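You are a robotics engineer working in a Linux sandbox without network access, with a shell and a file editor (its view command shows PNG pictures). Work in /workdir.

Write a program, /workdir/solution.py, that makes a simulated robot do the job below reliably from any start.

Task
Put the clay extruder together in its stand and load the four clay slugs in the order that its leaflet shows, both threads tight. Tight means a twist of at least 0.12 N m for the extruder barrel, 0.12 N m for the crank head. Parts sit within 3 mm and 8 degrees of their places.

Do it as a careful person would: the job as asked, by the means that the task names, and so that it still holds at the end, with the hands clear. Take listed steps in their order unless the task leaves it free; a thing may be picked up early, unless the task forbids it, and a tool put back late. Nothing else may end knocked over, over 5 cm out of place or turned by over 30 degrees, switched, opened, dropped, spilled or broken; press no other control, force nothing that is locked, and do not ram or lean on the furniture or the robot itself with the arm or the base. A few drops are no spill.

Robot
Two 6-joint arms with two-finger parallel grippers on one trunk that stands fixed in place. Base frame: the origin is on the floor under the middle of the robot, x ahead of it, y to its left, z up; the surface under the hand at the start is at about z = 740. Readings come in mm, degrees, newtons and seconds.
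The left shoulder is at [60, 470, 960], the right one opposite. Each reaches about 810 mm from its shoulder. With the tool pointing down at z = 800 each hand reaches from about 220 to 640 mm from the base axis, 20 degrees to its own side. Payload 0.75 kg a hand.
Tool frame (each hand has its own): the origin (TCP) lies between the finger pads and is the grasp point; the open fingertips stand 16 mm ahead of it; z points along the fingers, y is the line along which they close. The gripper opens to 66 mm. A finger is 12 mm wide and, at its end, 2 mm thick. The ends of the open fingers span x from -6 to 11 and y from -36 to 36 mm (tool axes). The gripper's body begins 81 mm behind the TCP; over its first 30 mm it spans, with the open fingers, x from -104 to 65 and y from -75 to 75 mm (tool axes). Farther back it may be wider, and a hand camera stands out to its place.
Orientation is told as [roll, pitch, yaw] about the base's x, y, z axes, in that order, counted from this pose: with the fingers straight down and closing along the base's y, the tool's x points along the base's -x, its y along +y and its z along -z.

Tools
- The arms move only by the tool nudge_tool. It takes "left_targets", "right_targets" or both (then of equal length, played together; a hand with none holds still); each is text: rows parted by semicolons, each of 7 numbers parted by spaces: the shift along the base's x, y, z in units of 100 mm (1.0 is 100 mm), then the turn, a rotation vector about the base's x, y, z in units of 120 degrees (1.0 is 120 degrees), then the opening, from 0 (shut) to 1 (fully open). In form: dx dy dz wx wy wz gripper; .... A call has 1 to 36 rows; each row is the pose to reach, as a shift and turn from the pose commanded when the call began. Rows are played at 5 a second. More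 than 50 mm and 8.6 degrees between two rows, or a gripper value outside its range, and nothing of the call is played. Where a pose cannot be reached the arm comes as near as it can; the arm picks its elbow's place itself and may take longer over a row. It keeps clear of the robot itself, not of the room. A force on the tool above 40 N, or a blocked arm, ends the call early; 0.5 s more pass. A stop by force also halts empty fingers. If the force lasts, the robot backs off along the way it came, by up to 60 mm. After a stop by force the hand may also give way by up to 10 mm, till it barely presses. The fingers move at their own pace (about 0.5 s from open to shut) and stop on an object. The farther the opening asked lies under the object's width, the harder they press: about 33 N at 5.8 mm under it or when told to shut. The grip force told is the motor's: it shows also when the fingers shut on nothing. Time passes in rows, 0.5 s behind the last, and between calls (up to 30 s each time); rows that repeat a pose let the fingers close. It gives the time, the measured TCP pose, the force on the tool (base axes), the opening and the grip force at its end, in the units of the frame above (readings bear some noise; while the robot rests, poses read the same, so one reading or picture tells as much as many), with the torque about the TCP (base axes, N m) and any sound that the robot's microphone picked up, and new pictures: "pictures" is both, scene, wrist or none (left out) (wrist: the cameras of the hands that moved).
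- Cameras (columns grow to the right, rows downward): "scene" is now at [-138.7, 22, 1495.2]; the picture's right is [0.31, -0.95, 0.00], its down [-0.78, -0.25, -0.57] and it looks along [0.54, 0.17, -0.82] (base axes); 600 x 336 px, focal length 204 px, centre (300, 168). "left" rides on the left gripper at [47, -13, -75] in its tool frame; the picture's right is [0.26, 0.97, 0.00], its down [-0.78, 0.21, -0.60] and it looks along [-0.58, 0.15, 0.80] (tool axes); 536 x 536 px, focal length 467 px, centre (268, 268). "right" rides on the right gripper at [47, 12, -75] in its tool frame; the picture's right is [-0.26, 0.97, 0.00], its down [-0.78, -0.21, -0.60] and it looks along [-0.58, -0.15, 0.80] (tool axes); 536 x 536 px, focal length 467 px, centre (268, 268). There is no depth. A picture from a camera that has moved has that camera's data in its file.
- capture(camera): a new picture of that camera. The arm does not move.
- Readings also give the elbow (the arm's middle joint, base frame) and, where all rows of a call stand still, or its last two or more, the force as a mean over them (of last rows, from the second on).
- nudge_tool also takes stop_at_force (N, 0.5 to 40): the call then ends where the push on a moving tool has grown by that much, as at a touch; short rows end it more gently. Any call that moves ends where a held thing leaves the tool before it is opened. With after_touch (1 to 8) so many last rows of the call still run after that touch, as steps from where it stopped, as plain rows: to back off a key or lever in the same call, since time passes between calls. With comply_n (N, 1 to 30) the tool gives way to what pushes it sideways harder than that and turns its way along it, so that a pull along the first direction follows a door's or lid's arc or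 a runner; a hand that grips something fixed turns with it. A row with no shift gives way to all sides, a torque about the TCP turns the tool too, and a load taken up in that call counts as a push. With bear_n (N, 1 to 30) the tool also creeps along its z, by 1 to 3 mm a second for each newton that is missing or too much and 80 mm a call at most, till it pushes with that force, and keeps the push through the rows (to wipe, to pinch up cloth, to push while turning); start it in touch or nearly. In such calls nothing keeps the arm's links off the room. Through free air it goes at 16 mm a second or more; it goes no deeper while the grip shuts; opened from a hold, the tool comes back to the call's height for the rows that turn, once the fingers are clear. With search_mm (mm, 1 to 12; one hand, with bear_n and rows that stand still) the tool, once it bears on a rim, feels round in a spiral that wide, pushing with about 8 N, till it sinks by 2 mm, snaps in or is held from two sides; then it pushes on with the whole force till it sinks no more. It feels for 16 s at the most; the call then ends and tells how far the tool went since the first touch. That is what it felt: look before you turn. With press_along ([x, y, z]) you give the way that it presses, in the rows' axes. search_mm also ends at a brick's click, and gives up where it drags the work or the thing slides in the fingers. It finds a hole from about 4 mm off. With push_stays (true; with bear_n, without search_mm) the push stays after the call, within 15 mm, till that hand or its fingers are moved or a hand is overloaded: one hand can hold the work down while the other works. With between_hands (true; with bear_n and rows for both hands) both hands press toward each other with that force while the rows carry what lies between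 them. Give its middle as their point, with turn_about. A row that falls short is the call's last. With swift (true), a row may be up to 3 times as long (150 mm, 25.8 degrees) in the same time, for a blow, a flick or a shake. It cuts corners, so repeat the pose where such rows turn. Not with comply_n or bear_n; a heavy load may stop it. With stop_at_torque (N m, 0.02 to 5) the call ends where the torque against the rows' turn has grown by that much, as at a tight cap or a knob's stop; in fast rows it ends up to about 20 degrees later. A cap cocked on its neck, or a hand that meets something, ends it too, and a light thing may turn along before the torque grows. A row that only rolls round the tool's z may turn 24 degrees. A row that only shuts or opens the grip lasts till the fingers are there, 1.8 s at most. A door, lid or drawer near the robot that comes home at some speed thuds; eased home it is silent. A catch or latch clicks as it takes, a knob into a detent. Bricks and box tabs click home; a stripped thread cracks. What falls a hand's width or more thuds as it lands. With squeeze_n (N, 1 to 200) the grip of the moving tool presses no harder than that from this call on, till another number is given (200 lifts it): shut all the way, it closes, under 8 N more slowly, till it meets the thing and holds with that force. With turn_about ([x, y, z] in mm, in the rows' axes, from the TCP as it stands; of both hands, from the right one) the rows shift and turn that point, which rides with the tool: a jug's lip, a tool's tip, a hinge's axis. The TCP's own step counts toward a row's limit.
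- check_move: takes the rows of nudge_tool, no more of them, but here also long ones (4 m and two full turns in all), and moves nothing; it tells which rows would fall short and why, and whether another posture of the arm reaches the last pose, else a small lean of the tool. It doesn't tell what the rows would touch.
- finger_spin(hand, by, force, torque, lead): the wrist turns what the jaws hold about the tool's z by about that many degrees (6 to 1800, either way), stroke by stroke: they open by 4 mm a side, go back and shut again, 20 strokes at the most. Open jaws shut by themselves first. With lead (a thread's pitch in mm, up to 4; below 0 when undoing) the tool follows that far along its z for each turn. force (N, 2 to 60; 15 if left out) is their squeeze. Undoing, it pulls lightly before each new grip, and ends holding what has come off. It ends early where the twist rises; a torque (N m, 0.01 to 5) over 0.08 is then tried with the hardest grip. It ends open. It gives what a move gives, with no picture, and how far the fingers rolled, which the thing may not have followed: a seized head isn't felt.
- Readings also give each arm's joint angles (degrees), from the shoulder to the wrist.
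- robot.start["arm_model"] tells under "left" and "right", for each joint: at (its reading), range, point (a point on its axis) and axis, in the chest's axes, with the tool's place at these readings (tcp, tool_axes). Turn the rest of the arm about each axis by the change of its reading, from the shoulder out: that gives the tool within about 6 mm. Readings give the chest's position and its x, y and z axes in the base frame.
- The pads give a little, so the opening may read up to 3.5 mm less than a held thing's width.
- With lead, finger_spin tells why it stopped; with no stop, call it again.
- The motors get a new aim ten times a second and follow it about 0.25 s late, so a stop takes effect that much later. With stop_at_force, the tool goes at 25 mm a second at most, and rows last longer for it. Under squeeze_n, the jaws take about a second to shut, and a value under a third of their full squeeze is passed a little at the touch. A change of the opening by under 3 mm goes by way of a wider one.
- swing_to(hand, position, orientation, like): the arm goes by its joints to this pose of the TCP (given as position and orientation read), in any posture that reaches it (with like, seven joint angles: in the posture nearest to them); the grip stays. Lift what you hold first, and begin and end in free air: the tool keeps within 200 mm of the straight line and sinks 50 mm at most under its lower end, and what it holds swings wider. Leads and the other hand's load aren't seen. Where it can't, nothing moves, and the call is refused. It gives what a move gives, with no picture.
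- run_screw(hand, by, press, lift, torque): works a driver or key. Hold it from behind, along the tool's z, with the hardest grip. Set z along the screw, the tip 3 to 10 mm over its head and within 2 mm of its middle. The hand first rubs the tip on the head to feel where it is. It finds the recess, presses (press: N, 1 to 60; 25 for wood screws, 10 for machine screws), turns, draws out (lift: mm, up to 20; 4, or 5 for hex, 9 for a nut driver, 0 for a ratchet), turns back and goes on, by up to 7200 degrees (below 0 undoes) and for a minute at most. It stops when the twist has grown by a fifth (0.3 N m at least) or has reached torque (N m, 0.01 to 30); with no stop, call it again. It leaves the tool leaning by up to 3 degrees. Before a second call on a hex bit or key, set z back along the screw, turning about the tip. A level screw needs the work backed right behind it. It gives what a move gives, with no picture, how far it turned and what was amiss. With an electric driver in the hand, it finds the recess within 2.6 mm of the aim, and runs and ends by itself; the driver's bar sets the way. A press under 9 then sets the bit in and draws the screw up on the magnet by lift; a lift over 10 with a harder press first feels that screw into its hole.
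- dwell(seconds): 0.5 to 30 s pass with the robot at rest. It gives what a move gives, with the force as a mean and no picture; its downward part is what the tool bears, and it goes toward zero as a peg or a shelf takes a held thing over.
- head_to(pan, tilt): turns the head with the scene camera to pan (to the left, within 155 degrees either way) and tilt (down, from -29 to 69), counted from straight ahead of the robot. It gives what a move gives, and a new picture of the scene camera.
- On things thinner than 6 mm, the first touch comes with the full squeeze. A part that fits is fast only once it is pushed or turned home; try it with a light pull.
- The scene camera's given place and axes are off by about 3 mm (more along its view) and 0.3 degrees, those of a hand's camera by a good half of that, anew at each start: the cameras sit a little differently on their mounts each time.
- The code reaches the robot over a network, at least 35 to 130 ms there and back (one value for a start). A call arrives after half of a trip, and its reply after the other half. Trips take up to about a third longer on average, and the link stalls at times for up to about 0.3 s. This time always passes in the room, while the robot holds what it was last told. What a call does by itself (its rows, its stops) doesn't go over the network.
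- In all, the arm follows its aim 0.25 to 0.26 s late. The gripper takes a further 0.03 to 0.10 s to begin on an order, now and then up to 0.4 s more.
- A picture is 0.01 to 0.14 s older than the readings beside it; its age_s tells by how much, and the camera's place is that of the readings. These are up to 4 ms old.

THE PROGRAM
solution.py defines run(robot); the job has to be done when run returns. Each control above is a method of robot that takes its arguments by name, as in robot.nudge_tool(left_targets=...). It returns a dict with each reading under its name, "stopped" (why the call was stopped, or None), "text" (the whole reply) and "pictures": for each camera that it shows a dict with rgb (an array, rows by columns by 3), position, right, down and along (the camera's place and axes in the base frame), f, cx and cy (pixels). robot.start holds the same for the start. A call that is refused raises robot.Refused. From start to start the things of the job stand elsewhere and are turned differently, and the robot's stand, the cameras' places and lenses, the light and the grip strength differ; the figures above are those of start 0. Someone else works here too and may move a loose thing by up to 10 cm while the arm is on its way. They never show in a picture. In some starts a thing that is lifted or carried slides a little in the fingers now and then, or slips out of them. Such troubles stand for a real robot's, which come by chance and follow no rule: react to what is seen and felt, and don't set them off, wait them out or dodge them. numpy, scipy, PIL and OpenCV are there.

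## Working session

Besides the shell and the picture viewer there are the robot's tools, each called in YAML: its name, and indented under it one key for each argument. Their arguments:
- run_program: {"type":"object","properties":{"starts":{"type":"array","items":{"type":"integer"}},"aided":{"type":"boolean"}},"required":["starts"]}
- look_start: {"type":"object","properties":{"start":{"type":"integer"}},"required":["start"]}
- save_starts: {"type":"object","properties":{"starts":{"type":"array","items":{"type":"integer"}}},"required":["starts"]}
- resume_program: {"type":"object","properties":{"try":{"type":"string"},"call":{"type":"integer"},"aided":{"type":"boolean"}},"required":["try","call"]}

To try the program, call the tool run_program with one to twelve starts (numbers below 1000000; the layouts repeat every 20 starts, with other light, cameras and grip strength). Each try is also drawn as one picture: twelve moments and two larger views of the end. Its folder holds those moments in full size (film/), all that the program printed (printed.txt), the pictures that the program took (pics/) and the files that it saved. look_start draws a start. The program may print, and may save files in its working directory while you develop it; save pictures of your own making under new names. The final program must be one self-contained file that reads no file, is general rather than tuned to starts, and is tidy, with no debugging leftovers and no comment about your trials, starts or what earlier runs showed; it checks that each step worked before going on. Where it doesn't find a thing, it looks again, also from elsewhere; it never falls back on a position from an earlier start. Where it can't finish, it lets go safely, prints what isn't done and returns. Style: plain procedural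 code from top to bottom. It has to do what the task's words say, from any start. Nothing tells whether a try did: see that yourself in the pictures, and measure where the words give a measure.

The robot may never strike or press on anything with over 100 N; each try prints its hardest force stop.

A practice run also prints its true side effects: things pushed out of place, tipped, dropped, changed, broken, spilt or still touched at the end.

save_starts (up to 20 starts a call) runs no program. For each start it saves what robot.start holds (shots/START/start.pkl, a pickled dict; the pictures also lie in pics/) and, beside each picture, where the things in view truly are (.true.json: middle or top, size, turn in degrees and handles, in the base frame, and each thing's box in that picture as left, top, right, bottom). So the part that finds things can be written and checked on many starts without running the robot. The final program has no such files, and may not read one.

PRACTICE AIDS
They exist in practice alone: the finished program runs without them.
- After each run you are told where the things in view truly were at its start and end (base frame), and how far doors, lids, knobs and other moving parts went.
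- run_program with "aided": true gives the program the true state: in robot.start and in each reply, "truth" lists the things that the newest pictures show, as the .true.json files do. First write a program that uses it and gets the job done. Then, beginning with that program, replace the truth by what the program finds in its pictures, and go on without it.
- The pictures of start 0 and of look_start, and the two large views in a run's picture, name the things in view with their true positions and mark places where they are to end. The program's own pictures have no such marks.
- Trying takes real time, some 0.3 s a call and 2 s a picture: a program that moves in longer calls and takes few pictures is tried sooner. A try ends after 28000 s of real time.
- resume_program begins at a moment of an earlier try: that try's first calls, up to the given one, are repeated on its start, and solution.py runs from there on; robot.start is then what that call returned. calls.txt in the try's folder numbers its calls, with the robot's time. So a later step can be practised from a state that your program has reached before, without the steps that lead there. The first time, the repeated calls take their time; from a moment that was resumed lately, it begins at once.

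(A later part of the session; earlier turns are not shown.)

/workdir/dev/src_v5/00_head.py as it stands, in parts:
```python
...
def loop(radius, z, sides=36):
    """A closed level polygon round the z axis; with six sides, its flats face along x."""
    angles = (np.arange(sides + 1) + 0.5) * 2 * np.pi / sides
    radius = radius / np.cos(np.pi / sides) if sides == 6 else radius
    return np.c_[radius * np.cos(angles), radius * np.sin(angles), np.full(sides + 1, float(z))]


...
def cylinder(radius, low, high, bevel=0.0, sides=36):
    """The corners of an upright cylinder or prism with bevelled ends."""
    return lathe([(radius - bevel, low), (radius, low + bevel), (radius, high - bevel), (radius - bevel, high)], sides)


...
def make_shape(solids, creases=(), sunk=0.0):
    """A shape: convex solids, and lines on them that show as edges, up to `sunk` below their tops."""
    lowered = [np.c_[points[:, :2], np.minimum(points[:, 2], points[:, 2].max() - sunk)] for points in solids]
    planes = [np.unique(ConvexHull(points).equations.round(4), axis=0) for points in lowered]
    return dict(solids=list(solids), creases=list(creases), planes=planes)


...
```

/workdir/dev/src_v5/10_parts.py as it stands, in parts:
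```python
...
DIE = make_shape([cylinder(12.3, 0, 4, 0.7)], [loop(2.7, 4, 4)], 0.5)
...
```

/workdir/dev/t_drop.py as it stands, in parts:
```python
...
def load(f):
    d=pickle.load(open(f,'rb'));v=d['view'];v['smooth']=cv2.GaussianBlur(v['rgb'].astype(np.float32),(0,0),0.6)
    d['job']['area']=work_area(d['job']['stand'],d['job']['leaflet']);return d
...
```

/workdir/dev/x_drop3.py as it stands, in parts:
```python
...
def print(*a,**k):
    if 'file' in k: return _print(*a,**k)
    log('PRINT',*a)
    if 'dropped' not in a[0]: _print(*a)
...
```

```bash
cd /workdir && cat dev/src/20_fit.py dev/src/25_spot.py; cat dev/e1.py dev/dbg.py dev/ed.py
```

```text
# ---------------------------------------------------------------- fitting shapes to pictures

def project(view, points):
    """Pixel coordinates of base-frame points."""
    local = (np.asarray(points, float) - view["p"]) @ view["R"]
    return local[..., :2] / np.maximum(local[..., 2:], 1.0) * view["f"] + view["c"]


def at_height(view, pixels, z):
    """The base-frame points at height z that lie behind these pixels."""
    flat = (np.asarray(pixels, float) - view["c"]) / view["f"]
    rays = np.concatenate([flat, np.ones_like(flat[..., :1])], -1) @ view["R"].T
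    return view["p"] + rays * (z - view["p"][2]) / np.minimum(rays[..., 2:], -1e-3)


def sample(image, pixels):
    """An image's values at a two-dimensional array of pixel coordinates."""
    pixels = np.asarray(pixels, np.float32)
    return cv2.remap(image, pixels[..., 0], pixels[..., 1], cv2.INTER_LINEAR, borderMode=cv2.BORDER_REPLICATE)


def seen_at(view, image, points):
    """The values that an image of this view has at a list of base-frame points."""
    return sample(image, project(view, points)[None])[0]


def visible(view, pixels):
    """Which pixels lie inside the picture and are not covered by the hand or its load."""
    rows, columns = view["covered"].shape
    u, v = np.round(pixels).astype(int).T
    inside = (u > 3) & (v > 3) & (u < columns - 4) & (v < rows - 4)
    return inside & (view["covered"][np.clip(v, 0, rows - 1), np.clip(u, 0, columns - 1)] == 0)


def outlines(view, shape, R, p):
    """The lines of a shape that may show as edges: each solid's silhouette, then the creases."""
    lines = []
    for points in shape["solids"]:
        order = cv2.convexHull(project(view, points @ R.T + p).astype(np.float32), returnPoints=False)[:, 0]
        lines.append(points[np.append(order, order[0])])
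    return lines + shape["creases"]


def edge_points(view, shape, R, p, spacing=4.0):
    """Visible points along a shape's edges: in its own frame, in pixels, their normals, and their lines."""
    points, normals, owners = [], [], []
    for owner, line in enumerate(outlines(view, shape, R, p)):
        steps = np.diff(project(view, line @ R.T + p), axis=0)
        lengths = np.linalg.norm(steps, axis=1) + 1e-9
        ends = np.cumsum(lengths)
        along = np.arange(spacing / 2, min(ends[-1], 4000.0), spacing)
        k = np.searchsorted(ends, along)
        points.append(line[k + 1] - (line[k + 1] - line[k]) * ((ends[k] - along) / lengths[k])[:, None])
        normals.append(steps[k][:, ::-1] * [1, -1] / lengths[k, None])
        owners.append(np.full(len(k), owner))
    points, normals, owners = np.vstack(points), np.vstack(normals), np.concatenate(owners)
    pixels = project(view, points @ R.T + p)
    keep = visible(view, pixels)
    points, pixels, normals, owners = points[keep], pixels[keep], normals[keep], owners[keep]
    to_eye = R.T @ (view["p"] - p) - points
    keep = np.ones(len(points), bool)
    for planes in shape["planes"]:
        facing = to_eye @ planes[:, :3].T
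        cross = -(points @ planes[:, :3].T + planes[:, 3] + 0.15) / np.where(np.abs(facing) < 1e-9, 1e-9, facing)
        keep &= np.where(facing < 0, cross, 0).max(1).clip(0) >= np.where(facing >= 0, cross, 1).min(1)
    return points[keep], pixels[keep], normals[keep], owners[keep]


def edge_profiles(view, pixels, normals, reach):
    """Offsets along each normal, and how clear an edge lies at each of them (0 to 1)."""
    offsets = np.arange(-reach - 1.5, reach + 1.6, 0.5)
    line = pixels[:, None] + offsets[None, :, None] * normals[:, None]
    sideways = normals[:, None, ::-1] * [1, -1]
    colour = sum(sample(view["smooth"], line + k * sideways) for k in (-1.5, 0.0, 1.5)) / 3
    change = np.linalg.norm(colour[:, 4:] - colour[:, :-4], axis=2)
    before, middle, after = change[:, :-2], change[:, 1:-1], change[:, 2:]
    peak = (middle >= before) & (middle > after)
    shift = 0.25 * (before - after) / np.minimum(before - 2 * middle + after, -1e-6)
    contrast = middle / (colour[:, 3:-3].mean(2) + 25)
    return offsets[3:-3] + np.where(peak, shift, 0), peak * contrast ** 2 / (contrast ** 2 + 0.12 ** 2)


def best_shift(view, pixels, normals, reach):
    """The shift in pixels that lays the most edge points on edges."""
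    _, clear = edge_profiles(view, pixels, normals, int(reach * 1.5))
    clear = cv2.GaussianBlur(clear.astype(np.float32), (11, 1), 2.5)
    grid = np.arange(-reach, reach + 0.1, 1.5)
    shifts = np.stack(np.meshgrid(grid, grid), -1).reshape(-1, 2)
    index = np.round(shifts @ normals.T * 2 + (clear.shape[1] - 1) / 2).astype(int)
    score = clear[np.arange(len(pixels)), index.clip(0, clear.shape[1] - 1)].sum(1)
    return shifts[np.argmax(score * (1 - 0.1 * (shifts ** 2).sum(1) / reach ** 2))]


def fit_shape(view, shape, R, p, spread, search=0):
    """Move a shape from the pose R, p until its edges lie on those of the picture.

    spread: how far the pose may be off (mm along, then degrees about, the base axes).
    search: how many pixels off it may be at first.
    Gives the pose, the share of edge points that met an edge, their number, and the covariance.
    """
    R_given, p_given = R, np.array(p, float)
    p = p_given.copy()
    spread = np.maximum(spread, 1e-3)
    prior = np.diag(1.0 / spread ** 2)
    result = dict(R=R, p=p, share=0.0, count=0, cov=np.linalg.inv(prior))
    for reach, widths in ((search, ()), (8, (4, 3, 2)), (5, (2, 1.5, 1)), (3, (1, 0.8, 0.7))):
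        points, pixels, normals, _ = edge_points(view, shape, R, p)
        if len(points) < 12:
            return result
        if not widths:
            if reach:
                middle = R @ points.mean(0) + p
                slope = (project(view, middle + np.diag(spread[:3])) - project(view, middle)).T
                p = p + spread[:3] * (np.linalg.pinv(slope) @ best_shift(view, pixels, normals, reach))
            continue
        offsets, clear = edge_profiles(view, pixels, normals, reach)
        for width in np.repeat(widths, 2):
            arms = points @ R.T
            local = (arms + p - view["p"]) @ view["R"]
            flat = local[:, :2] / local[:, 2:]
            moved = ((flat * view["f"] + view["c"] - pixels) * normals).sum(1)
            slope = np.c_[normals, -(flat * normals).sum(1)] * view["f"] / local[:, 2:] @ view["R"].T
            jacobian = np.c_[slope, np.radians(np.cross(arms, slope))]
            gaps = offsets - moved[:, None]
            match = clear * np.exp(-0.5 * (gaps / width) ** 2)
            total = match.sum(1) + 1e-9
            weight = total / (total + 0.25) / (4 * width ** 2)
            information = jacobian.T * weight @ jacobian + prior
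            drift = np.r_[p - p_given, turn_of(R @ R_given.T)]
            step = np.linalg.solve(information, jacobian.T @ (weight * (match * gaps).sum(1) / total) - prior @ drift)
            R, p = turn(step[3:]) @ R, p + step[:3]
    met = (clear * (np.abs(gaps) < 1.3)).max(1)
    return dict(R=R, p=p, share=float(np.minimum(2 * met, 1).mean()), count=len(points), cov=np.linalg.inv(information))


def cover(view, shape, R, p, margin=5):
    """Mark the part of the picture that a shape hides."""
    for points in shape["solids"]:
        hull = cv2.convexHull(project(view, points @ R.T + p).clip(-9000, 9000).astype(np.int32))
        cv2.fillConvexPoly(view["covered"], hull, 1)
        cv2.polylines(view["covered"], [hull], True, 1, 2 * margin)


# ---------------------------------------------------------------- finding things by their colours

CELL = 2.0
GRID = np.stack(np.meshgrid(np.arange(120, 780, CELL), np.arange(-560, 560, CELL), indexing="ij"), -1)


def make_view(picture):
    """A picture with its camera's pose and lens, and a mask for what is covered in it."""
    left, _, right = np.linalg.svd(np.array([picture["right"], picture["down"], picture["along"]]).T)
    rgb = np.asarray(picture["rgb"], np.float32)
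    return dict(R=left @ right, p=np.array(picture["position"], float), f=picture["f"],
                c=np.array([picture["cx"], picture["cy"]]) - 0.5, smooth=cv2.GaussianBlur(rgb, (0, 0), 0.6),
                covered=np.zeros(rgb.shape[:2], np.uint8))


def tints_of(colours, background):
    """Tints against a background colour. Darkness counts for less, since shade darkens everything."""
    red, green, blue = np.moveaxis(np.log((colours + 8) / (background + 8)), -1, 0)
    brightness = (red + green + blue) / 3
    return np.stack([red - green, blue - green, np.maximum(brightness, 0.35 * brightness)], -1).astype(np.float32)


def likeness(tints, colour):
    """How much of a colour each tint holds, from 0 to 1; for None, how much it stands out at all."""
    if colour is None:
        return np.clip(np.linalg.norm(tints, axis=-1) / 0.2 - 0.3, 0, 1)
    wanted = np.array(TINTS[colour], np.float32)
    along = tints @ wanted / (wanted @ wanted)
    across = np.linalg.norm(tints - along[..., None] * wanted, axis=-1)
    return np.clip(along, 0, 1) * np.exp(-(across / (0.05 + 0.3 * np.linalg.norm(wanted))) ** 2)


def from_above(view, image, height):
    """An image of this view redrawn over the grid, as it would be if all lay at this height over the table."""
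    pixels = project(view, np.dstack([GRID, np.full(GRID.shape[:2], TABLE + height)]))
    seen = visible(view, pixels.reshape(-1, 2)).reshape(GRID.shape[:2])
    return sample(image, pixels), seen


def table_tints(view, area):
    """The picture's tints against the table, whose colour is the usual one in this area of the grid."""
    colours, seen = from_above(view, view["smooth"], 0)
    colours = colours[seen & area] if (seen & area).any() else view["smooth"].reshape(-1, 3)
    return tints_of(view["smooth"], np.median(colours, axis=0))


def standing_out(view, image, height, radius):
    """For each grid cell, by how much an image is higher in a disc there than in the ring round it."""
    values, seen = from_above(view, image, height)
    steps = np.arange(-int((radius + 12) / CELL), int((radius + 12) / CELL) + 1) * CELL
    distance = np.hypot(*np.meshgrid(steps, steps))
    disc, ring = distance <= 0.8 * radius, (distance > radius + 4) & (distance <= radius + 12)
    return cv2.filter2D((values * seen).astype(np.float32), -1, disc / disc.sum() - ring / ring.sum())


def peaks(scores, least, count):
    """The highest separate peaks of a score over the grid, as (score, place on the table)."""
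    tops = np.argwhere((scores > least) & (scores == cv2.dilate(scores, np.ones((13, 13), np.uint8))))
    found = [(float(scores[row, column]), np.append(GRID[row, column], TABLE)) for row, column in tops]
    return sorted(found, key=lambda peak: -peak[0])[:count]


def work_area(stand, leaflet):
    """How likely a part is at each grid cell: 1 round the stand, less far out or beside the leaflet, 0 behind that."""
    behind, aside = np.moveaxis((GRID - leaflet[1][:2]) @ leaflet[0][:2, :2], -1, 0)
    open_table = np.where(behind < -6, 1, 0.5 * (behind < 90) * (np.abs(np.abs(aside) - 275) < 60))
    local = np.abs((GRID - stand[1][:2]) @ stand[0][:2, :2])
    fading = np.clip(1 - np.maximum(local[..., 1] - 285, 0) / 150, 0.3, 1)
    return (fading * open_table * (local.max(2) < 420) * (local.max(2) > 25)).astype(np.float32)


def spot(job, view, marks):
    """Where the picture shows something with these marks, as (score, place): the best, then those near its middle."""
    tints = table_tints(view, job["area"] == 1)
    scores = [weight * standing_out(view, likeness(tints, colour), height, radius)
              for colour, height, radius, weight in marks]
    found, middle = peaks(sum(scores) * (scores[0] > 0.06) * job["area"], 0.12, 10), at_height(view, view["c"], TABLE)
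    return found[:3] + [peak for peak in found[3:] if np.linalg.norm(peak[1] - middle) < 80][:1]


def spot_in_shade(job, view):
    """Where something in the base's shade is lighter than all else that lies so far from the base."""
    values, seen = from_above(view, np.log(view["smooth"].mean(2) + 8), 12)
    usual = np.ma.median(np.ma.array(values, mask=~seen), axis=1).filled(0)
    strip = (GRID[..., 0] > BASE_EDGE) & (GRID[..., 0] < SHADE_EDGE)
    return peaks(cv2.blur((values - usual[:, None]) * seen, (7, 7)) * strip * job["area"], 0.15, 2)


def find_stand(view):
    """The stand's pose from afar, or None."""
    teal = from_above(view, likeness(table_tints(view, np.abs(GRID - [420, 0]).max(2) < 170), "teal"), 14)[0]
    scores = 2 * cv2.blur(teal, (70, 50)) - cv2.blur(teal, (100, 80))
    fits = [fit_shape(view, STAND, turn(UP * yaw), place, [15, 15, 2, 0.2, 0.2, 10], 4)
            for _, place in peaks(scores, 0.15, 2) for yaw in range(-45, 46, 15)]
    best = max(fits, key=lambda fit: fit["share"], default=None)
    if not best or best["share"] <= 0.45:
        return None
    return turn(UP * heading(best["R"][:, 0])), np.append(best["p"][:2], TABLE)


def find_leaflet(view, stand):
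    """The pose of the leaflet behind the stand, or None. Its two dark green drawings tell it from others."""
    dark = [*itertools.product([0], (-113, -128, -175, -190), (24, 50, 77)), (0, 170, 215), (0, 130, 212)]
    paper = [*itertools.product([0], (-98, -20, 20, 80, 120, 180), (24, 50, 77)), (0, -130, 8), (0, -180, 8)]
    brightness = np.log(view["smooth"].mean(2) + 8)
    places = stand + np.array(list(itertools.product(range(80, 320, 5), range(-160, 160, 5), [0])))
    trials = []
    for R in (turn(UP * yaw) for yaw in range(-30, 31, 4)):
        light, shade = (sample(brightness, project(view, places[:, None] + np.array(marks) @ (R @ PAGE).T))
                        for marks in (paper, dark))
        scores = light.mean(1) - light.std(1) - shade.mean(1) - shade.std(1) / 2
        trials.append((scores.max(), R, places[scores.argmax()]))
    trials.sort(key=lambda trial: -trial[0])
    fits = [fit_shape(view, LEAFLET, R, p, [10, 10, 3, 0.3, 0.3, 4]) for _, R, p in trials[:4]]
    best = max(fits, key=lambda fit: fit["share"])
    return (best["R"], best["p"]) if best["share"] > 0.7 else None


def read_order(view, leaflet):
    """The slugs' colours as the leaflet's steps 5 to 8 show them, or None if that isn't clear."""
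    R, p = leaflet
    patch = np.array(list(itertools.product([0], range(-5, 6), range(-5, 6))))
    shown = []
    for icon in SLUG_ICONS:
        slug, paper = (seen_at(view, view["smooth"], p + (patch + icon + shift) @ (R @ PAGE).T)
                       for shift in ([0, 0, 0], [0, 5, -28]))
        red, blue, brightness = tints_of(slug, np.median(paper, axis=0)).mean(0)
        shown.append("pink" if red > 0.17 else "purple" if blue > 0.13 else "black" if brightness < -0.17 else "white")
    return shown if sorted(shown) == sorted(SLUG_COLOURS) else None


def clutter(job, view):
    """Whatever stands about, as (corners, R, p): low things for small spots, high ones for larger dark patches."""
    tints = table_tints(view, job["area"] == 1)
    spots = standing_out(view, likeness(tints, None), 8, 12) * (job["area"] > 0)
    found = [(SMALL_THING, np.eye(3), place) for _, place in peaks(spots, 0.45, 40)]
    dark, seen = from_above(view, (tints[..., 2] < -0.22).astype(np.uint8), 0)
    dark = cv2.morphologyEx(dark * seen, cv2.MORPH_OPEN, np.ones((5, 5), np.uint8))
    for column, row, width, depth, _ in cv2.connectedComponentsWithStats(dark)[2][1:]:
        if 60 < CELL * min(depth, width) and CELL * max(depth, width) < 170:
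            corner = np.append(GRID[row, column], TABLE)
            found.append((box(corner, corner + [CELL * depth, CELL * width, 65]), np.eye(3), np.zeros(3)))
    return found
_add_part=add_part
def add_part(job,name):
    checkpoint(job,name);_add_part(job,name)
_screw=screw
def screw(job,name):
    checkpoint(job,name+'_in');_screw(job,name)
_calibrate=calibrate
def calibrate(job):
    log('stand',brief(job['stand']),job['order']);_calibrate(job);log('stand',brief(job['stand']),[a['offsets'] for a in job['arms']])
run=guarded(run)
import pickle,os,time,sys
np.set_printoptions(precision=1,suppress=True,linewidth=220)
class Wrap:
    def __init__(s,robot): s.r=robot;s.start=robot.start;s.Refused=robot.Refused;s.n=0;s.t=0;s.last=robot.start
    def __getattr__(s,name):
        f=getattr(s.r,name)
        def g(**k):
            s.n+=1;r=f(**k);s.t=r.get('clock',s.t);s.last=r
            if r.get('stopped'): log('STOP',name,r['stopped'])
            known=('clock','left_','right_','chest','head pan','stops so','left joints','right joints')
            extra=[l for l in r['text'].splitlines() if l.strip() and not l.startswith(known)]
            if extra: log('TEXT',name,' | '.join(extra)[:400])
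            return r
        return g
W=None;NV=[0]
LOG=[None]
def log(*a):
    LOG[0]=LOG[0] or open('log.txt','w');print('%4d %6.1f'%(W.n,W.t),*a,flush=True,file=LOG[0])
def fitstr(f): return 'share %.2f n %d p %s r %s sd %s'%(f['share'],f['count'],f['p'],turn_of(f['R']),np.sqrt(np.diag(f['cov'])))
_make_view=make_view
def make_view(pic):
    v=_make_view(pic);v['rgb']=np.asarray(pic['rgb']);return v
def overlay(v,shape,R,p,tag):
    P,uv,n,o=edge_points(v,shape,R,p);im=np.ascontiguousarray(v['rgb'][::-1,::-1,::-1]);uv=535-uv;size=400
    im=(255*(im/255.)**.75).astype(np.uint8)
    c,hf=((uv.min(0)+uv.max(0))/2,np.ptp(uv,axis=0).max()/2+25) if len(uv) else (np.array([268,268]),268)
    s=size/(2*hf);M=np.array([[s,0,-(c[0]-hf)*s],[0,s,-(c[1]-hf)*s]]);o=cv2.warpAffine(im,M,(size,size),flags=cv2.INTER_CUBIC)
    for u in uv: cv2.circle(o,tuple(int(x) for x in M@np.r_[u,1]*8),8,(0,0,255),-1,cv2.LINE_AA,3)
    NV[0]+=1;cv2.putText(o,'%d %s'%(W.n,tag),(3,14),0,.5,(0,255,255));os.makedirs('ov',exist_ok=True);cv2.imwrite('ov/%04d_%03d_%s.png'%(W.n,NV[0],tag.split()[0]),o)
def keep(v,**k):
    os.makedirs('views',exist_ok=True)
    pickle.dump(dict({a:b for a,b in v.items() if a!='smooth'},**k),open('views/%04d_%03d.pkl'%(W.n,NV[0]),'wb'))
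_best_fit=best_fit
def best_fit(view,shape,starts,spread,search):
    f=_best_fit(view,shape,starts,spread,search);who=sys._getframe(1).f_code.co_name
    log('  fit',who,fitstr(f),'from',starts[0][1]);overlay(view,shape,f['R'],f['p'],who+' %.2f'%f['share']);keep(view,who=who,fit=f,start=starts[0],shape=shape)
    return f
_fit_fallen=fit_fallen
def fit_fallen(view,name,turns,*a):
    f=_fit_fallen(view,name,turns,*a);shape=PARTS[name]['shape'];who='fallen'
    log('  fit fallen',name,'lean %.0f hd %.0f'%(lean(f['R']),heading(f['R'][:,2])),fitstr(f),'from',a[0])
    if f['share']>0.5 or len(turns)==1: overlay(view,shape,f['R'],f['p'],who+' %.2f'%f['share']);keep(view,who=who,fit=f,shape=shape)
    return f
_steer=steer;_move=move;TR=[None]
def move(job,arm,poses,*a,**k):
    _move(job,arm,poses,*a,**k)
    if TR[0]: TR[0]()
def steer(job,arm,R,p,*a,**k):
    out=[]
    def note():
        Rn,pn=tool_pose(arm);m=p-pn;out.append('%.1f,%.1f,%.1f/%.1f'%(*m,np.linalg.norm(turn_of(R@Rn.T))))
    note();TR[0]=note
    try: return _steer(job,arm,R,p,*a,**k)
    finally: TR[0]=None;log('  steer',*a,' '.join(out),'| lead',arm['trim'])
_travel=travel
def travel(job,arm,R,p,*a,**k):
    t=W.t;_travel(job,arm,R,p,*a,**k);log('  travel',arm['side'],'%.0fs'%(W.t-t),'miss',p-tool_pose(arm)[1])
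def state(arm,tag):
    r=arm['reply'];s=arm['side'];R,p=tool_pose(arm)
    log(' ',tag,'tcp',p,'yaw %.1f'%(heading(R[:,1])-90),'F',np.array(r[s+'_force']),'T',r[s+'_torque'][2],'op',arm['opening'])
_stroke=stroke
def stroke(job,arm,name,angle,*a,**k):
    state(arm,'grip');out=[];p0=tool_pose(arm)[1];y0=heading(tool_pose(arm)[0][:,1]);tw=PARTS[name]['twist'];dev=[]
    def ax(): R,p=tool_pose(arm);return p+R@[tw[1],0,tw[2]]
    a0=ax()
    def note(): out.append('%.0f'%(100*twist_felt(arm)));dev.append(ax()-a0)
    TR[0]=note
    try: r=_stroke(job,arm,name,angle,*a,**k)
    finally:
        TR[0]=None;log('  twists',' '.join(out))
    log('  stroke %.0f turned %.0f'%(angle,(y0-heading(tool_pose(arm)[0][:,1]))%360),'dev',np.min(dev,0),np.max(dev,0),'op',arm['opening']);return r
def brief(x):
    if isinstance(x,dict): return x['side'] if 'side' in x else '' if 'robot' in x or 'smooth' in x else '{'+' '.join('%s=%s'%(k,brief(v)) for k,v in x.items())+'}'
    if isinstance(x,np.ndarray): return 'R'+str(turn_of(x)) if x.shape==(3,3) else str(x)
    if isinstance(x,(tuple,list)): return '('+' '.join(brief(v) for v in x[:6])+')'
    if isinstance(x,float): return '%.2f'%x
    return str(x)
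def traced(name,before=False):
    f=globals()[name]
    def g(*a,**k):
        if before: log(name,*[brief(x) for x in a])
        try: r=f(*a,**k)
        except Trouble as e: log(name,'TROUBLE',e);raise
        if not before: log(' ',name,*([] if before else [brief(x) for x in a]),'->',brief(r))
        return r
    globals()[name]=g
_press_down=press_down
def press_down(job,arm,R,p,*a,**k):
    global glide
    g=glide;out=[]
    def glide(job,arm,*b,**kk):
        g(job,arm,*b,**kk)
        if len(b)>3: out.append('%g:%.1f,%.1f,%.1f'%(b[3],*(tool_pose(arm)[1]-p)))
    try: return _press_down(job,arm,R,p,*a,**k)
    finally: glide=g;log('  down',' '.join(out))
_ring_share=ring_share;RINGS=[]
def ring_share(v,ring):
    r=_ring_share(v,ring);RINGS.append(r)
    if len(RINGS)==42: log('  rings %.2f'%max(RINGS),''.join('%d'%min(9,10*x) for x in RINGS));RINGS.clear()
    return r
_rise=rise
def rise(job,arm,h):
    p=tool_pose(arm)[1];_rise(job,arm,h);log('  rise',h,tool_pose(arm)[1]-p)
for _n in('plan','line_up','measure_mouth','lower','perched','fingertip_room','plan_strokes','measure_seat'): traced(_n)
for _n in('locate','pick','put_in','look_at','screw','poke','set_down','turn_over','note_loss','recover','check_inside'): traced(_n,True)
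_set_fingers=set_fingers
def set_fingers(job,arm,opening,**k):
    _set_fingers(job,arm,opening,**k);log('  fingers',opening,'->',arm['opening'],arm['reply'][arm['side']+'_grasp_force'])
def checkpoint(job,tag):
    os.makedirs('ck',exist_ok=True);pickle.dump({k:v for k,v in job.items() if k!='robot'},open('ck/%04d_%s.pkl'%(W.n,tag),'wb'));log('CHECKPOINT',tag)
def restore(path):
    job=pickle.load(open(path,'rb'));job['robot']=W;W.n=int(os.path.basename(path)[:4]);return job
def snap(job,arm,tag):
    v=tool_view(job,arm);os.makedirs('ov',exist_ok=True);im=np.ascontiguousarray(v['rgb'][::-1,::-1,::-1]);NV[0]+=1
    cv2.putText(im,'%d %s'%(W.n,tag),(3,14),0,.5,(0,255,255));cv2.imwrite('ov/%04d_%03d_snap.png'%(W.n,NV[0]),im)
    R,p=tool_pose(arm);keep(dict(v,R=R@v['R'],p=R@v['p']+p),who=tag,stand=job['stand'])

def guarded(body):
    def run(robot):
        global W;W=Wrap(robot)
        try: body(W)
        except Exception as e:
            import traceback;log(traceback.format_exc());print('EXC',repr(e))
    return run

CALLS=[]
_play=play
def play(job,arm,poses,*a,**k):
    before=arm['aim'];r=_play(job,arm,poses,*a,**k);rp=arm['reply'];sd=arm['side']
    CALLS.append(dict(n=W.n,t=W.t,side=sd,rows=len(poses),qc=inverse(arm,*poses[-1]),qr=inverse(arm,*arm['read']),qj=np.delete(rp[sd+'_joint angles'],2),aim=poses[-1],read=arm['read'],true=tool_pose(arm),
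        F=rp[sd+'_force'],T=rp[sd+'_torque'],op=arm['opening'],stopped=r,tag=TAG[0],load=arm['load'] and dict(arm['load'])))
    with open('calls.pkl','ab') as f: pickle.dump(CALLS[-1],f)
    return r
TAG=['']

_print=print
def print(*a,**k):
    _print(*a,**k)
    if 'file' not in k: log('PRINT',*a)
def sub(path, old, new, count=1):
    path='/workdir/dev/src/'+path if '/' not in path else path
    s=open(path).read()
    assert old in s, (path, old[:60])
    open(path,'w').write(s.replace(old,new,count))
def cut(path, start, end, new):
    path='/workdir/dev/src/'+path if '/' not in path else path
    s=open(path).read();a=s.index(start);b=s.index(end,a) if end else len(s)
    open(path,'w').write(s[:a]+new+s[b:])
```

```bash
cd /workdir && cat dev/an70.py | head -50; python3 dev/an70.py 36 2>&1 | tail -70 | cut -c1-220; cat dev/an74.py | head -60
```

```text
import sys,glob,re,numpy as np
np.set_printoptions(precision=1,suppress=True,linewidth=200,formatter={'float':lambda x:'%4.1f'%x})
for f in sorted(glob.glob('dev/src/*.py'))[:1]: exec(open(f).read())
for f in sorted(glob.glob('runs/0[34]*_start*/log.txt')):
    if int(f[5:8])<int(sys.argv[1]): continue
    L=open(f).read().splitlines();i=[k for k,l in enumerate(L) if re.search(r'put_in +\w+ die',l)]
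    for i0 in i[:1]:
        fits=[];st='';pokes=[];on=True
        for l in L[i0+1:]:
            if 'CHECKPOINT' in l or 'RESULT' in l or 'DROP' in l or 'recover' in l: break
            m=re.search(r'measure_load share ([0-9.]+) n (\d+) p \[([^\]]*)\] r \[([^\]]*)\]',l)
            if m: fits.append((np.array(m[3].split(),float),turn(np.array(m[4].split(),float))[:2,2]*57.3))
            if 'steer 0.6' in l: st=l.split('|')[0].split()[-1]
            if ' poke ' in l: pokes.append(l[-18:])
        if st: print(f[5:8],f[14:17],L[i0].split()[3][0],' | '.join('%s%s'%x for x in fits),st,len(pokes) or '',*pokes[:1])
037 221 r [ 2.9  0.0 15.0][-5.1  0.1] | [ 2.9  0.0 15.1][-4.5  0.1] | [ 2.7 -0.0 15.3][-4.3  0.3] 0.1,-0.6,-0.1/0.2 
037 229 r [ 3.7 -0.1 17.2][-29.6 -0.1] | [ 4.0 -0.1 16.6][-30.3 -0.2] | [ 4.3  0.0 16.1][-30.7 -0.3] -0.4,0.4,1.1/0.2 
037 237 r [ 2.4 -0.1 16.2][-2.4  0.2] | [ 2.2 -0.6 20.1][-8.9  0.3] | [ 2.5 -0.2 20.4][-2.9  0.4] -0.3,-0.1,0.9/0.2 
037 238 r [ 2.0 -0.0 14.9][-36.4  0.1] | [ 2.0 -0.0 15.0][-36.3  0.2] | [ 1.8 -0.0 15.2][-36.9  0.0] 0.2,-0.5,0.3/0.2 
040 243 r [ 3.5  0.1 15.8][-12.4 -0.1] | [ 3.3  0.0 16.2][-11.7 -0.1] | [ 3.8  0.1 15.3][-13.0 -0.1] -0.2,-0.3,0.2/0.3 
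040 244 r [ 2.9  0.1 15.1][-23.5  0.4] | [ 3.0  0.1 15.1][-23.4  0.4] | [ 3.0  0.1 15.1][-23.4  0.4] -0.6,0.0,-1.1/0.1 
040 246 r [ 2.5 -0.2 18.7][-22.9  0.2] | [ 2.6 -0.2 18.7][-22.9 -0.1] | [ 2.6 -0.1 18.7][-22.7 -0.2] -0.5,-0.1,0.0/0.4 
040 248 r [ 4.2 -0.1 14.2][ 0.7  0.1] | [ 4.1 -0.0 14.3][ 0.9 -0.0] | [ 4.1 -0.2 13.5][-5.8  0.0] -0.1,-0.3,0.8/0.2 
040 250 l [ 2.7 -0.0 15.8][-23.5 -0.2] | [ 3.1 -0.1 15.5][-23.8 -0.2] | [ 3.2 -0.1 15.3][-24.0 -0.1] 0.6,0.1,0.4/0.3 
040 251 r [ 3.1 -0.4 15.1][ 3.4 -0.2] | [ 3.4 -0.4 15.0][ 1.5  0.0] | [ 3.0 -0.9 15.1][-4.0  0.4] -0.1,0.1,0.3/0.2 
040 253 l [ 2.4 -0.1 15.7][-4.7  0.2] | [ 2.6 -0.1 15.7][-4.9  0.3] | [ 2.3 -0.1 16.2][-3.6  0.4] 0.1,-0.3,0.2/0.3 
040 255 r [ 4.0 -0.1 14.3][ 0.8  0.2] | [ 3.7 -0.2 14.2][-5.6  0.1] | [ 3.4 -0.3 15.0][-4.5  0.1] 0.1,0.1,1.3/0.2 
040 256 r [ 2.9  0.1 15.8][-30.5  0.1] | [ 3.1  0.1 15.4][-30.9 -0.0] | [ 3.0  0.1 15.6][-30.8 -0.1] -0.2,0.3,-0.5/0.2 
040 257 r [ 3.6 -0.1 16.5][-3.5 -0.0] | [ 3.7 -0.1 16.6][-4.3  0.0] | [ 3.6 -0.2 16.8][-3.7  0.2] 0.7,-0.5,-0.5/0.2 
040 259 r [ 1.8 -0.0 18.2][-22.5  0.1] | [ 2.7 -0.0 19.6][-29.4 -0.1] | [ 3.2  0.1 18.6][-30.1 -0.0] -0.0,0.3,-0.9/0.2 
041 260 r [ 3.5  0.0 14.9][ 0.9  0.0] | [ 2.2 -0.4 16.9][-1.0 -0.1] | [ 3.0 -0.1 16.0][ 1.9 -0.1] 0.1,0.2,0.5/0.3 
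041 262 r [ 2.4  0.1 16.1][-33.5  0.2] | [ 2.2  0.0 16.7][-33.5  0.2] | [ 2.3 -0.0 16.5][-33.6  0.3] -0.3,-0.0,-0.7/0.3 
041 265 r [ 5.4 -0.1 11.3][-14.8  0.1] | [ 5.6  0.0 11.1][-15.4  0.2] | [ 5.2 -0.1 11.8][-14.2  0.2] -0.3,-0.5,-0.6/0.3 
041 267 l [ 2.7 -0.1 17.1][-16.0  0.0] | [ 2.7 -0.1 17.0][-15.9  0.1] | [ 2.6 -0.1 17.1][-15.8 -0.1] 0.1,-0.5,-0.9/0.3 
041 269 r [ 1.2  0.1 16.4][-33.2 -0.1] | [ 1.1  0.0 16.6][-33.2  0.1] | [ 1.2  0.0 16.4][-33.5  0.2] 0.2,-0.0,-0.2/0.2 
041 272 l [ 2.1  0.1 17.2][-3.9  0.0] | [ 1.9  0.1 17.5][-2.9 -0.0] | [ 2.9 -0.0 15.6][-5.8 -0.0] 0.0,-0.3,-0.5/0.1 
041 274 r [ 4.1  0.0 16.2][-23.2  0.0] | [ 4.4  0.1 15.9][-23.3  0.1] | [ 4.6  0.1 15.6][-23.6  0.1] -0.5,-0.3,0.2/0.1 
041 278 r [ 2.5 -0.0 15.1][-36.5  0.2] | [ 2.4  0.1 15.1][-36.9  0.1] | [ 2.9  0.2 14.1][-37.5 -0.0] 0.2,-0.4,-0.1/0.2 5 0.    5.5 -10. ] 8
041 283 r [ 3.5  0.1 12.1][15.7 -0.0] | [ 3.8  0.1 11.7][ 8.5 -0.2] | [ 3.4 -0.0 12.1][12.3 -0.5] -0.0,0.4,0.7/0.3 
041 286 r [ 2.5 -0.1 16.3][-22.5 -0.1] | [ 3.1  0.0 15.5][-23.4 -0.2] | [ 3.0  0.0 15.6][-23.2 -0.2] -0.1,-0.3,0.5/0.2 
041 291 r [ 2.3 -0.1 14.5][ 3.9 -0.4] | [ 2.1 -0.3 15.1][ 4.5 -0.2] | [ 3.0  0.0 13.4][ 1.3 -0.2] -0.5,0.0,-0.3/0.2 
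041 295 r [ 2.1 -0.4 16.3][ 4.4  0.4] | [ 2.3 -0.3 16.3][ 2.7  0.4] | [ 2.6 -0.4 15.7][ 2.9  0.8] 0.6,-0.2,-1.5/0.2 
043 300 r [ 2.7  0.0 16.5][-3.3 -0.1] | [ 2.8  0.0 16.6][-3.5  0.1] | [ 3.3  0.1 15.7][-5.3  0.2] 0.2,0.5,-0.4/0.1 
043 302 r [ 1.6  0.0 16.4][-33.1 -0.3] | [ 1.7  0.0 16.5][-33.5 -0.4] | [ 1.7  0.0 16.4][-33.5 -0.5] -0.2,0.5,0.5/0.4 
043 304 r [ 4.0  0.1 16.0][-27.0 -0.4] | [ 3.6 -0.1 17.0][-26.0 -0.5] | [ 4.2  0.1 15.9][-26.7 -0.5] -0.5,0.5,1.8/0.2 
043 305 r [ 3.4 -0.7 16.5][-15.1  0.1] | [ 3.2 -0.7 17.1][-14.1 -0.1] | [ 3.4 -0.7 16.8][-14.3 -0.1] 0.1,0.1,-0.6/0.1 
043 309 r [ 2.0  0.0 15.0][-30.4 -0.3] | [ 1.9 -0.0 15.2][-30.5 -0.3] | [ 1.8 -0.0 15.3][-30.5 -0.3] 0.4,0.4,-0.4/0.1 
043 310 l [ 4.7  0.0 16.0][-23.9 -0.1] | [ 4.4  0.1 16.6][-23.4 -0.2] | [ 4.6  0.0 16.3][-23.6 -0.3] 0.4,-0.1,0.9/0.2 
043 312 l [ 1.7 -0.0 18.0][-3.9  0.0] | [ 1.3  0.1 18.7][-2.0 -0.0] | [ 2.3 -0.1 16.6][-5.5 -0.1] -0.5,0.3,0.8/0.5 
043 314 r [ 2.6 -0.3 18.6][14.8 -0.1] | [ 2.9 -0.0 17.0][17.0 -0.2] | [ 2.9  0.0 16.6][19.8 -0.3] 0.6,0.3,-0.2/0.3 
043 315 r [ 3.7 -0.2 15.4][ 2.2  0.0] | [ 3.3 -0.4 15.7][-4.7 -0.0] | [ 3.6 -0.2 16.1][ 1.1  0.1] 0.1,-0.1,0.6/0.1 
043 317 r [ 3.7 -0.1 14.6][-1.4  0.2] | [ 3.5 -0.5 14.3][-8.4  0.4] | [ 3.5 -0.5 14.4][-8.7  0.5] 0.2,0.2,-0.1/0.1 
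043 318 r [ 2.3  0.0 14.1][-40.3 -0.1] | [ 2.1 -0.2 14.8][-39.9 -0.4] | [ 2.0 -0.1 14.8][-40.2 -0.2] 0.1,-0.5,0.9/0.3 
046 340 r [ 4.5 -0.1 13.5][-2.5 -0.0] | [ 4.9 -0.0 12.9][-4.9  0.1] | [ 5.0 -0.0 12.7][-5.1  0.3] -0.7,0.3,0.2/0.6 
046 341 r [ 1.5  0.0 18.1][-3.2 -0.0] | [ 1.0 -0.1 19.2][-1.8  0.0] | [ 1.3 -0.1 18.6][-2.4  0.2] -0.6,-0.1,-0.8/0.4 
046 343 r [ 2.5  0.1 15.9][-12.2  0.1] | [ 2.7  0.2 15.6][-12.5  0.1] | [ 2.5  0.1 15.9][-11.9  0.3] 0.3,0.4,1.3/0.1 
046 346 r [ 1.3  0.0 16.9][-22.2 -0.2] | [ 1.7  0.1 16.3][-22.9 -0.3] | [ 1.2  0.0 17.2][-21.6 -0.2] 0.0,0.4,-0.9/0.3 
046 347 l [ 2.5  0.0 16.3][-15.3  0.1] | [ 2.7 -0.0 16.0][-15.6  0.1] | [ 2.8 -0.0 15.8][-15.5  0.1] -0.4,-0.4,-0.2/0.1 
046 348 r [ 3.4 -0.7 15.5][ 2.1 -0.0] | [ 2.9 -0.9 16.5][ 4.7 -0.0] | [ 2.8 -1.2 16.0][-2.5  0.4] -0.3,-0.5,0.4/0.1 
046 351 r [ 4.3 -0.0 13.8][ 0.6 -0.2] | [ 4.2 -0.1 14.3][ 0.8  0.1] | [ 3.9 -0.5 14.4][-5.1  0.4] 0.2,-0.2,-0.9/0.1 4  -2.7  -4.8 -10. ]
046 353 l [ 3.5  0.1 17.5][-2.9  0.2] | [ 3.8 -0.0 16.6][-3.6  0.3] | [ 4.1 -0.1 16.1][-4.3  0.5] -0.1,-0.4,0.5/0.1 
046 355 r [ 3.8 -0.1 14.6][ 1.3  0.0] | [ 3.5 -0.2 15.3][ 2.3  0.0] | [ 3.8 -0.3 14.7][ 1.9  0.4] 0.4,-0.1,-0.0/0.2 
046 356 r [ 1.9  0.0 15.6][-33.1 -0.3] | [ 2.1  0.0 15.5][-33.7 -0.6] | [ 1.8 -0.1 16.1][-33.2 -0.8] -0.4,0.3,1.5/0.4 
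046 358 r [ 3.1  0.0 15.8][-36.8 -0.1] | [ 3.0  0.0 15.9][-37.0 -0.1] | [ 3.2  0.1 15.6][-36.8 -0.3] 0.5,-0.1,1.1/0.1 
046 359 r [ 3.2  0.0 16.4][-23.4 -0.2] | [ 3.3  0.1 16.4][-23.4 -0.3] | [ 3.5  0.1 16.1][-23.6 -0.4] 0.3,0.4,0.5/0.3 
import sys,glob,re,pickle,cv2,numpy as np
from multiprocessing import Pool
np.set_printoptions(precision=2,suppress=True,linewidth=200)
for f in sorted(glob.glob('dev/src/*.py')): exec(open(f).read())
MODELS=dict(old=DIE,c10=make_shape([cylinder(12.3,0,4,1.0)],[loop(2.7,4,4),loop(11.3,4),loop(12.3,3)],0.5),
  c10n=make_shape([cylinder(12.3,0,4,1.0)],[loop(11.3,4),loop(12.3,3)],0.5),
  c10t=make_shape([cylinder(12.3,0,4,1.0)],[loop(11.3,4)],0.5),
  c08=make_shape([cylinder(12.3,0,4,0.8)],[loop(11.5,4),loop(12.3,3.2)],0.5))
def one(d):
    L=open(d+'/log.txt').read().splitlines();i=[k for k,l in enumerate(L) if re.search(r'put_in +\w+ die',l)];ns=[]
    if not i: return
    for l in L[i[0]+1:]:
        if 'measure_load' in l and int(l.split()[0]) not in ns: ns.append(int(l.split()[0]))
        if 'line_up' in l: break
    if len(ns)!=3: return
    V=[]
    for n in ns:
        v=[pickle.load(open(f,'rb')) for f in sorted(glob.glob(d+'/views/%04d_*.pkl'%n))];v=[x for x in v if x['who']=='measure_load'][0]
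        v['smooth']=cv2.GaussianBlur(v['rgb'].astype(np.float32),(0,0),0.6);v['covered'][:]=0;cover(v,fingers(23.6),*ORIGIN);V.append(v)
    res={}
    for k,m in MODELS.items():
        R,p=V[0]['start'];out=[[*p,R[0,2]*57.3,0]]
        for v in V:
            f=best_fit(v,raised(m,0.3),[(turn([0,sw,0])@R,p+s*R[:,2]) for sw in (0,-6,6) for s in (0,3,-3)],[2.5,0.4,2.5,0.7,3,0.7],10);R,p=f['R'],f['p'];out.append([*p,R[0,2]*57.3,f['share']])
        res[k]=np.array(out)
    return d,res
if __name__=='__main__':
    ds=[d for d in sorted(glob.glob('runs/04[0136]_start*'))];RS=[r for r in Pool(2).map(one,ds) if r];pickle.dump(RS,open('/tmp/die.pkl','wb'))
    for k in MODELS:
        A=np.array([r[1][k] for r in RS if '259' not in r[0]]);D=np.r_[A[:,2]-A[:,1],A[:,3]-A[:,2]][:,:4]
        print(k,'rms step',np.sqrt((D**2).mean(0)),'max',np.abs(D).max(0),'| from grip mean',(A[:,1:]-A[:,:1]).mean((0,1))[:4],'sd',(A[:,1:]-A[:,:1]).std((0,1))[:4],'share %.2f min %.2f'%(A[:,1:,4].mean(),A[:,1:,4].min()))
```

```bash
cd /workdir && cat dev/an72.py; ls dev/*.py | tr '\n' ' '; cat dev/sum.py | head -60
```

```text
import sys,glob,re,pickle,cv2,numpy as np
np.set_printoptions(precision=1,suppress=True,linewidth=200,formatter={'float':lambda x:'%4.1f'%x})
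for f in sorted(glob.glob('dev/src/*.py')): exec(open(f).read())
def loadall(f):
    out=[]
    with open(f,'rb') as h:
        try:
            while True: out.append(pickle.load(h))
        except EOFError: return out
A=[]
for d in sorted(glob.glob('runs/04[0136]_start*')):
    L=open(d+'/log.txt').read().splitlines();m=[re.search(r'^ *(\d+).*line_up +\w+ die -> \(R\[([^\]]*)\] \[([^\]]*)\]',l) for l in L];m=[x for x in m if x]
    if not m: continue
    n=int(m[0][1]);F=turn(np.array(m[0][2].split(),float));e=np.array(m[0][3].split(),float);C={c['n']:c for c in loadall(d+'/calls.pkl')};ld=C[n]['load']
    o=[F.T@(C[k]['true'][0]@ld['p']+C[k]['true'][1]-e) for k in (n,n+1,n+2)];A.append(o)
    print(d[5:],*o,'tilt %.0f'%lean(ld['R']@DOWN),'op',C[n]['op'],'rows',C[n+2]['rows'])
A=np.array(A);print(A.mean(0),A.std(0),sep='\n')
dev/an1.py dev/an10.py dev/an11.py dev/an12.py dev/an13.py dev/an14.py dev/an15.py dev/an16.py dev/an18.py dev/an18b.py dev/an19.py dev/an2.py dev/an20.py dev/an21.py dev/an22.py dev/an23.py dev/an24.py dev/an25.py dev/an26.py dev/an27.py dev/an3.py dev/an30.py dev/an31.py dev/an32.py dev/an33.py dev/an34.py dev/an35.py dev/an36.py dev/an37.py dev/an38.py dev/an4.py dev/an40.py dev/an41.py dev/an42.py dev/an43.py dev/an44.py dev/an5.py dev/an50.py dev/an51.py dev/an52.py dev/an53.py dev/an54.py dev/an55.py dev/an6.py dev/an60.py dev/an61.py dev/an62.py dev/an63.py dev/an64.py dev/an65.py dev/an66.py dev/an67.py dev/an68.py dev/an69.py dev/an7.py dev/an70.py dev/an71.py dev/an72.py dev/an73.py dev/an74.py dev/an8.py dev/an9.py dev/build.py dev/calfit.py dev/calls.py dev/cj.py dev/cl.py dev/crop.py dev/dbg.py dev/dr.py dev/e1.py dev/e2.py dev/e3.py dev/e4.py dev/e_survey.py dev/ed.py dev/exp1.py dev/exp2.py dev/exp3.py dev/fing.py dev/fingerfit.py dev/kin.py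 dev/mont.py dev/ov.py dev/p30.py dev/p31.py dev/p32.py dev/p33.py dev/p34.py dev/p35.py dev/p36.py dev/p37.py dev/p38.py dev/p48.py dev/p49.py dev/p50.py dev/p51.py dev/p52.py dev/p53.py dev/p54.py dev/p55.py dev/p56.py dev/p57.py dev/p58.py dev/partfit.py dev/partfit2.py dev/pics.py dev/plot.py dev/shapefit.py dev/show.py dev/snaps.py dev/standfit.py dev/standfit2.py dev/sum.py dev/t.py dev/t_drop.py dev/t_leaf.py dev/t_plan.py dev/t_plan2.py dev/t_scene.py dev/t_spot.py dev/table.py dev/vis0.py dev/x1.py dev/x2.py dev/x3.py dev/x4.py dev/x5.py dev/x_ck.py dev/x_drop.py dev/x_drop3.py dev/x_res.py dev/x_settle.py dev/zoom.py dev/zoom2.py import sys,glob,re
for d in sorted(sum([glob.glob('/workdir/runs/%s*'%a) for a in sys.argv[1:]],[])):
    out=[];last=None;ns=0
    for l in open(d+'/log.txt'):
        w=l.split()
        if len(w)<3: continue
        if w[2]=='twists': last=w[3:];ns+=1
        elif w[2]=='measure_seat' and last: out.append('[%d strokes %s | %s]'%(ns,' '.join(last[-6:]),w[-2]));last=None;ns=0
        elif w[2]=='poke': out.append('poke@'+w[0])
        elif w[2]=='PRINT' and 'put together' not in l: out.append('!%s@%s'%(' '.join(w[3:])[:70],w[0]))
        elif w[2]=='STOP': out.append('STOP@'+w[0])
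        elif w[2]=='turn_over': out.append('turn_over@'+w[0])
    print(d.split('/')[-1],' '.join(out))
```

```bash
cd /workdir && python3 - <<'E'
s=open('dev/an74.py').read()
a=s.index('MODELS=');b=s.index('def one')
s=s[:a]+'''def M(r,c): return make_shape([cylinder(r,0,4,c)],[loop(r-c,4),loop(r,4-c)],0.5)
MODELS=dict(old=DIE,c08=M(12.3,.8),c08b=M(12.35,.8),c08c=M(12.4,.8),c07=M(12.3,.7))
'''+s[b:]
open('dev/an75.py','w').write(s)
E
time python3 dev/an75.py; python3 - <<'E'
import json,glob
f=glob.glob('/workdir/shots/0/pics/*scene*.true.json')+glob.glob('/workdir/shots/0/*.true.json')
d=json.load(open(f[0]))
print([t for t in (d if isinstance(d,list) else d.get('things',d)) if 'die' in str(t)][:3])
E
```

```text
old rms step [0.34 0.13 0.65 2.49] max [1.2  0.41 2.45 8.29] | from grip mean [-0.09 -0.08 -0.28  0.1 ] sd [0.94 0.22 1.27 1.84] share 0.92 min 0.78
c08 rms step [0.26 0.06 0.48 0.7 ] max [1.02 0.16 1.98 2.27] | from grip mean [ 0.39  0.03 -1.33 -0.48] sd [1.01 0.17 1.39 0.75] share 0.93 min 0.81
c08b rms step [0.26 0.06 0.51 0.66] max [0.82 0.22 1.63 2.29] | from grip mean [ 0.24 -0.   -1.04 -0.52] sd [0.99 0.16 1.39 0.77] share 0.93 min 0.81
c08c rms step [0.25 0.06 0.5  0.64] max [0.81 0.23 1.63 2.17] | from grip mean [ 0.1  -0.03 -0.74 -0.58] sd [0.98 0.16 1.37 0.76] share 0.93 min 0.81
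c07 rms step [0.23 0.06 0.44 0.73] max [0.52 0.18 0.99 3.67] | from grip mean [ 0.23 -0.01 -0.96 -0.62] sd [1.03 0.16 1.44 0.84] share 0.94 min 0.81
[{'name': 'die disc', 'centre': [497.0, -235.0, 757.0], 'size': [25.0, 25.0, 4.0], 'yaw': -88.0, 'tilt': 0, 'foot_top_z': [755.0, 759.0]}, {'name': 'die rest', 'centre': [497.0, -235.0, 747.0], 'size': [50.0, 40.0, 15.0], 'yaw': -88.0, 'tilt': 0, 'foot_top_z': [740.0, 755.0], 'box': [391, 162, 402, 172]}]
real	0m26.170s
user	0m48.418s
sys	0m0.351s
```

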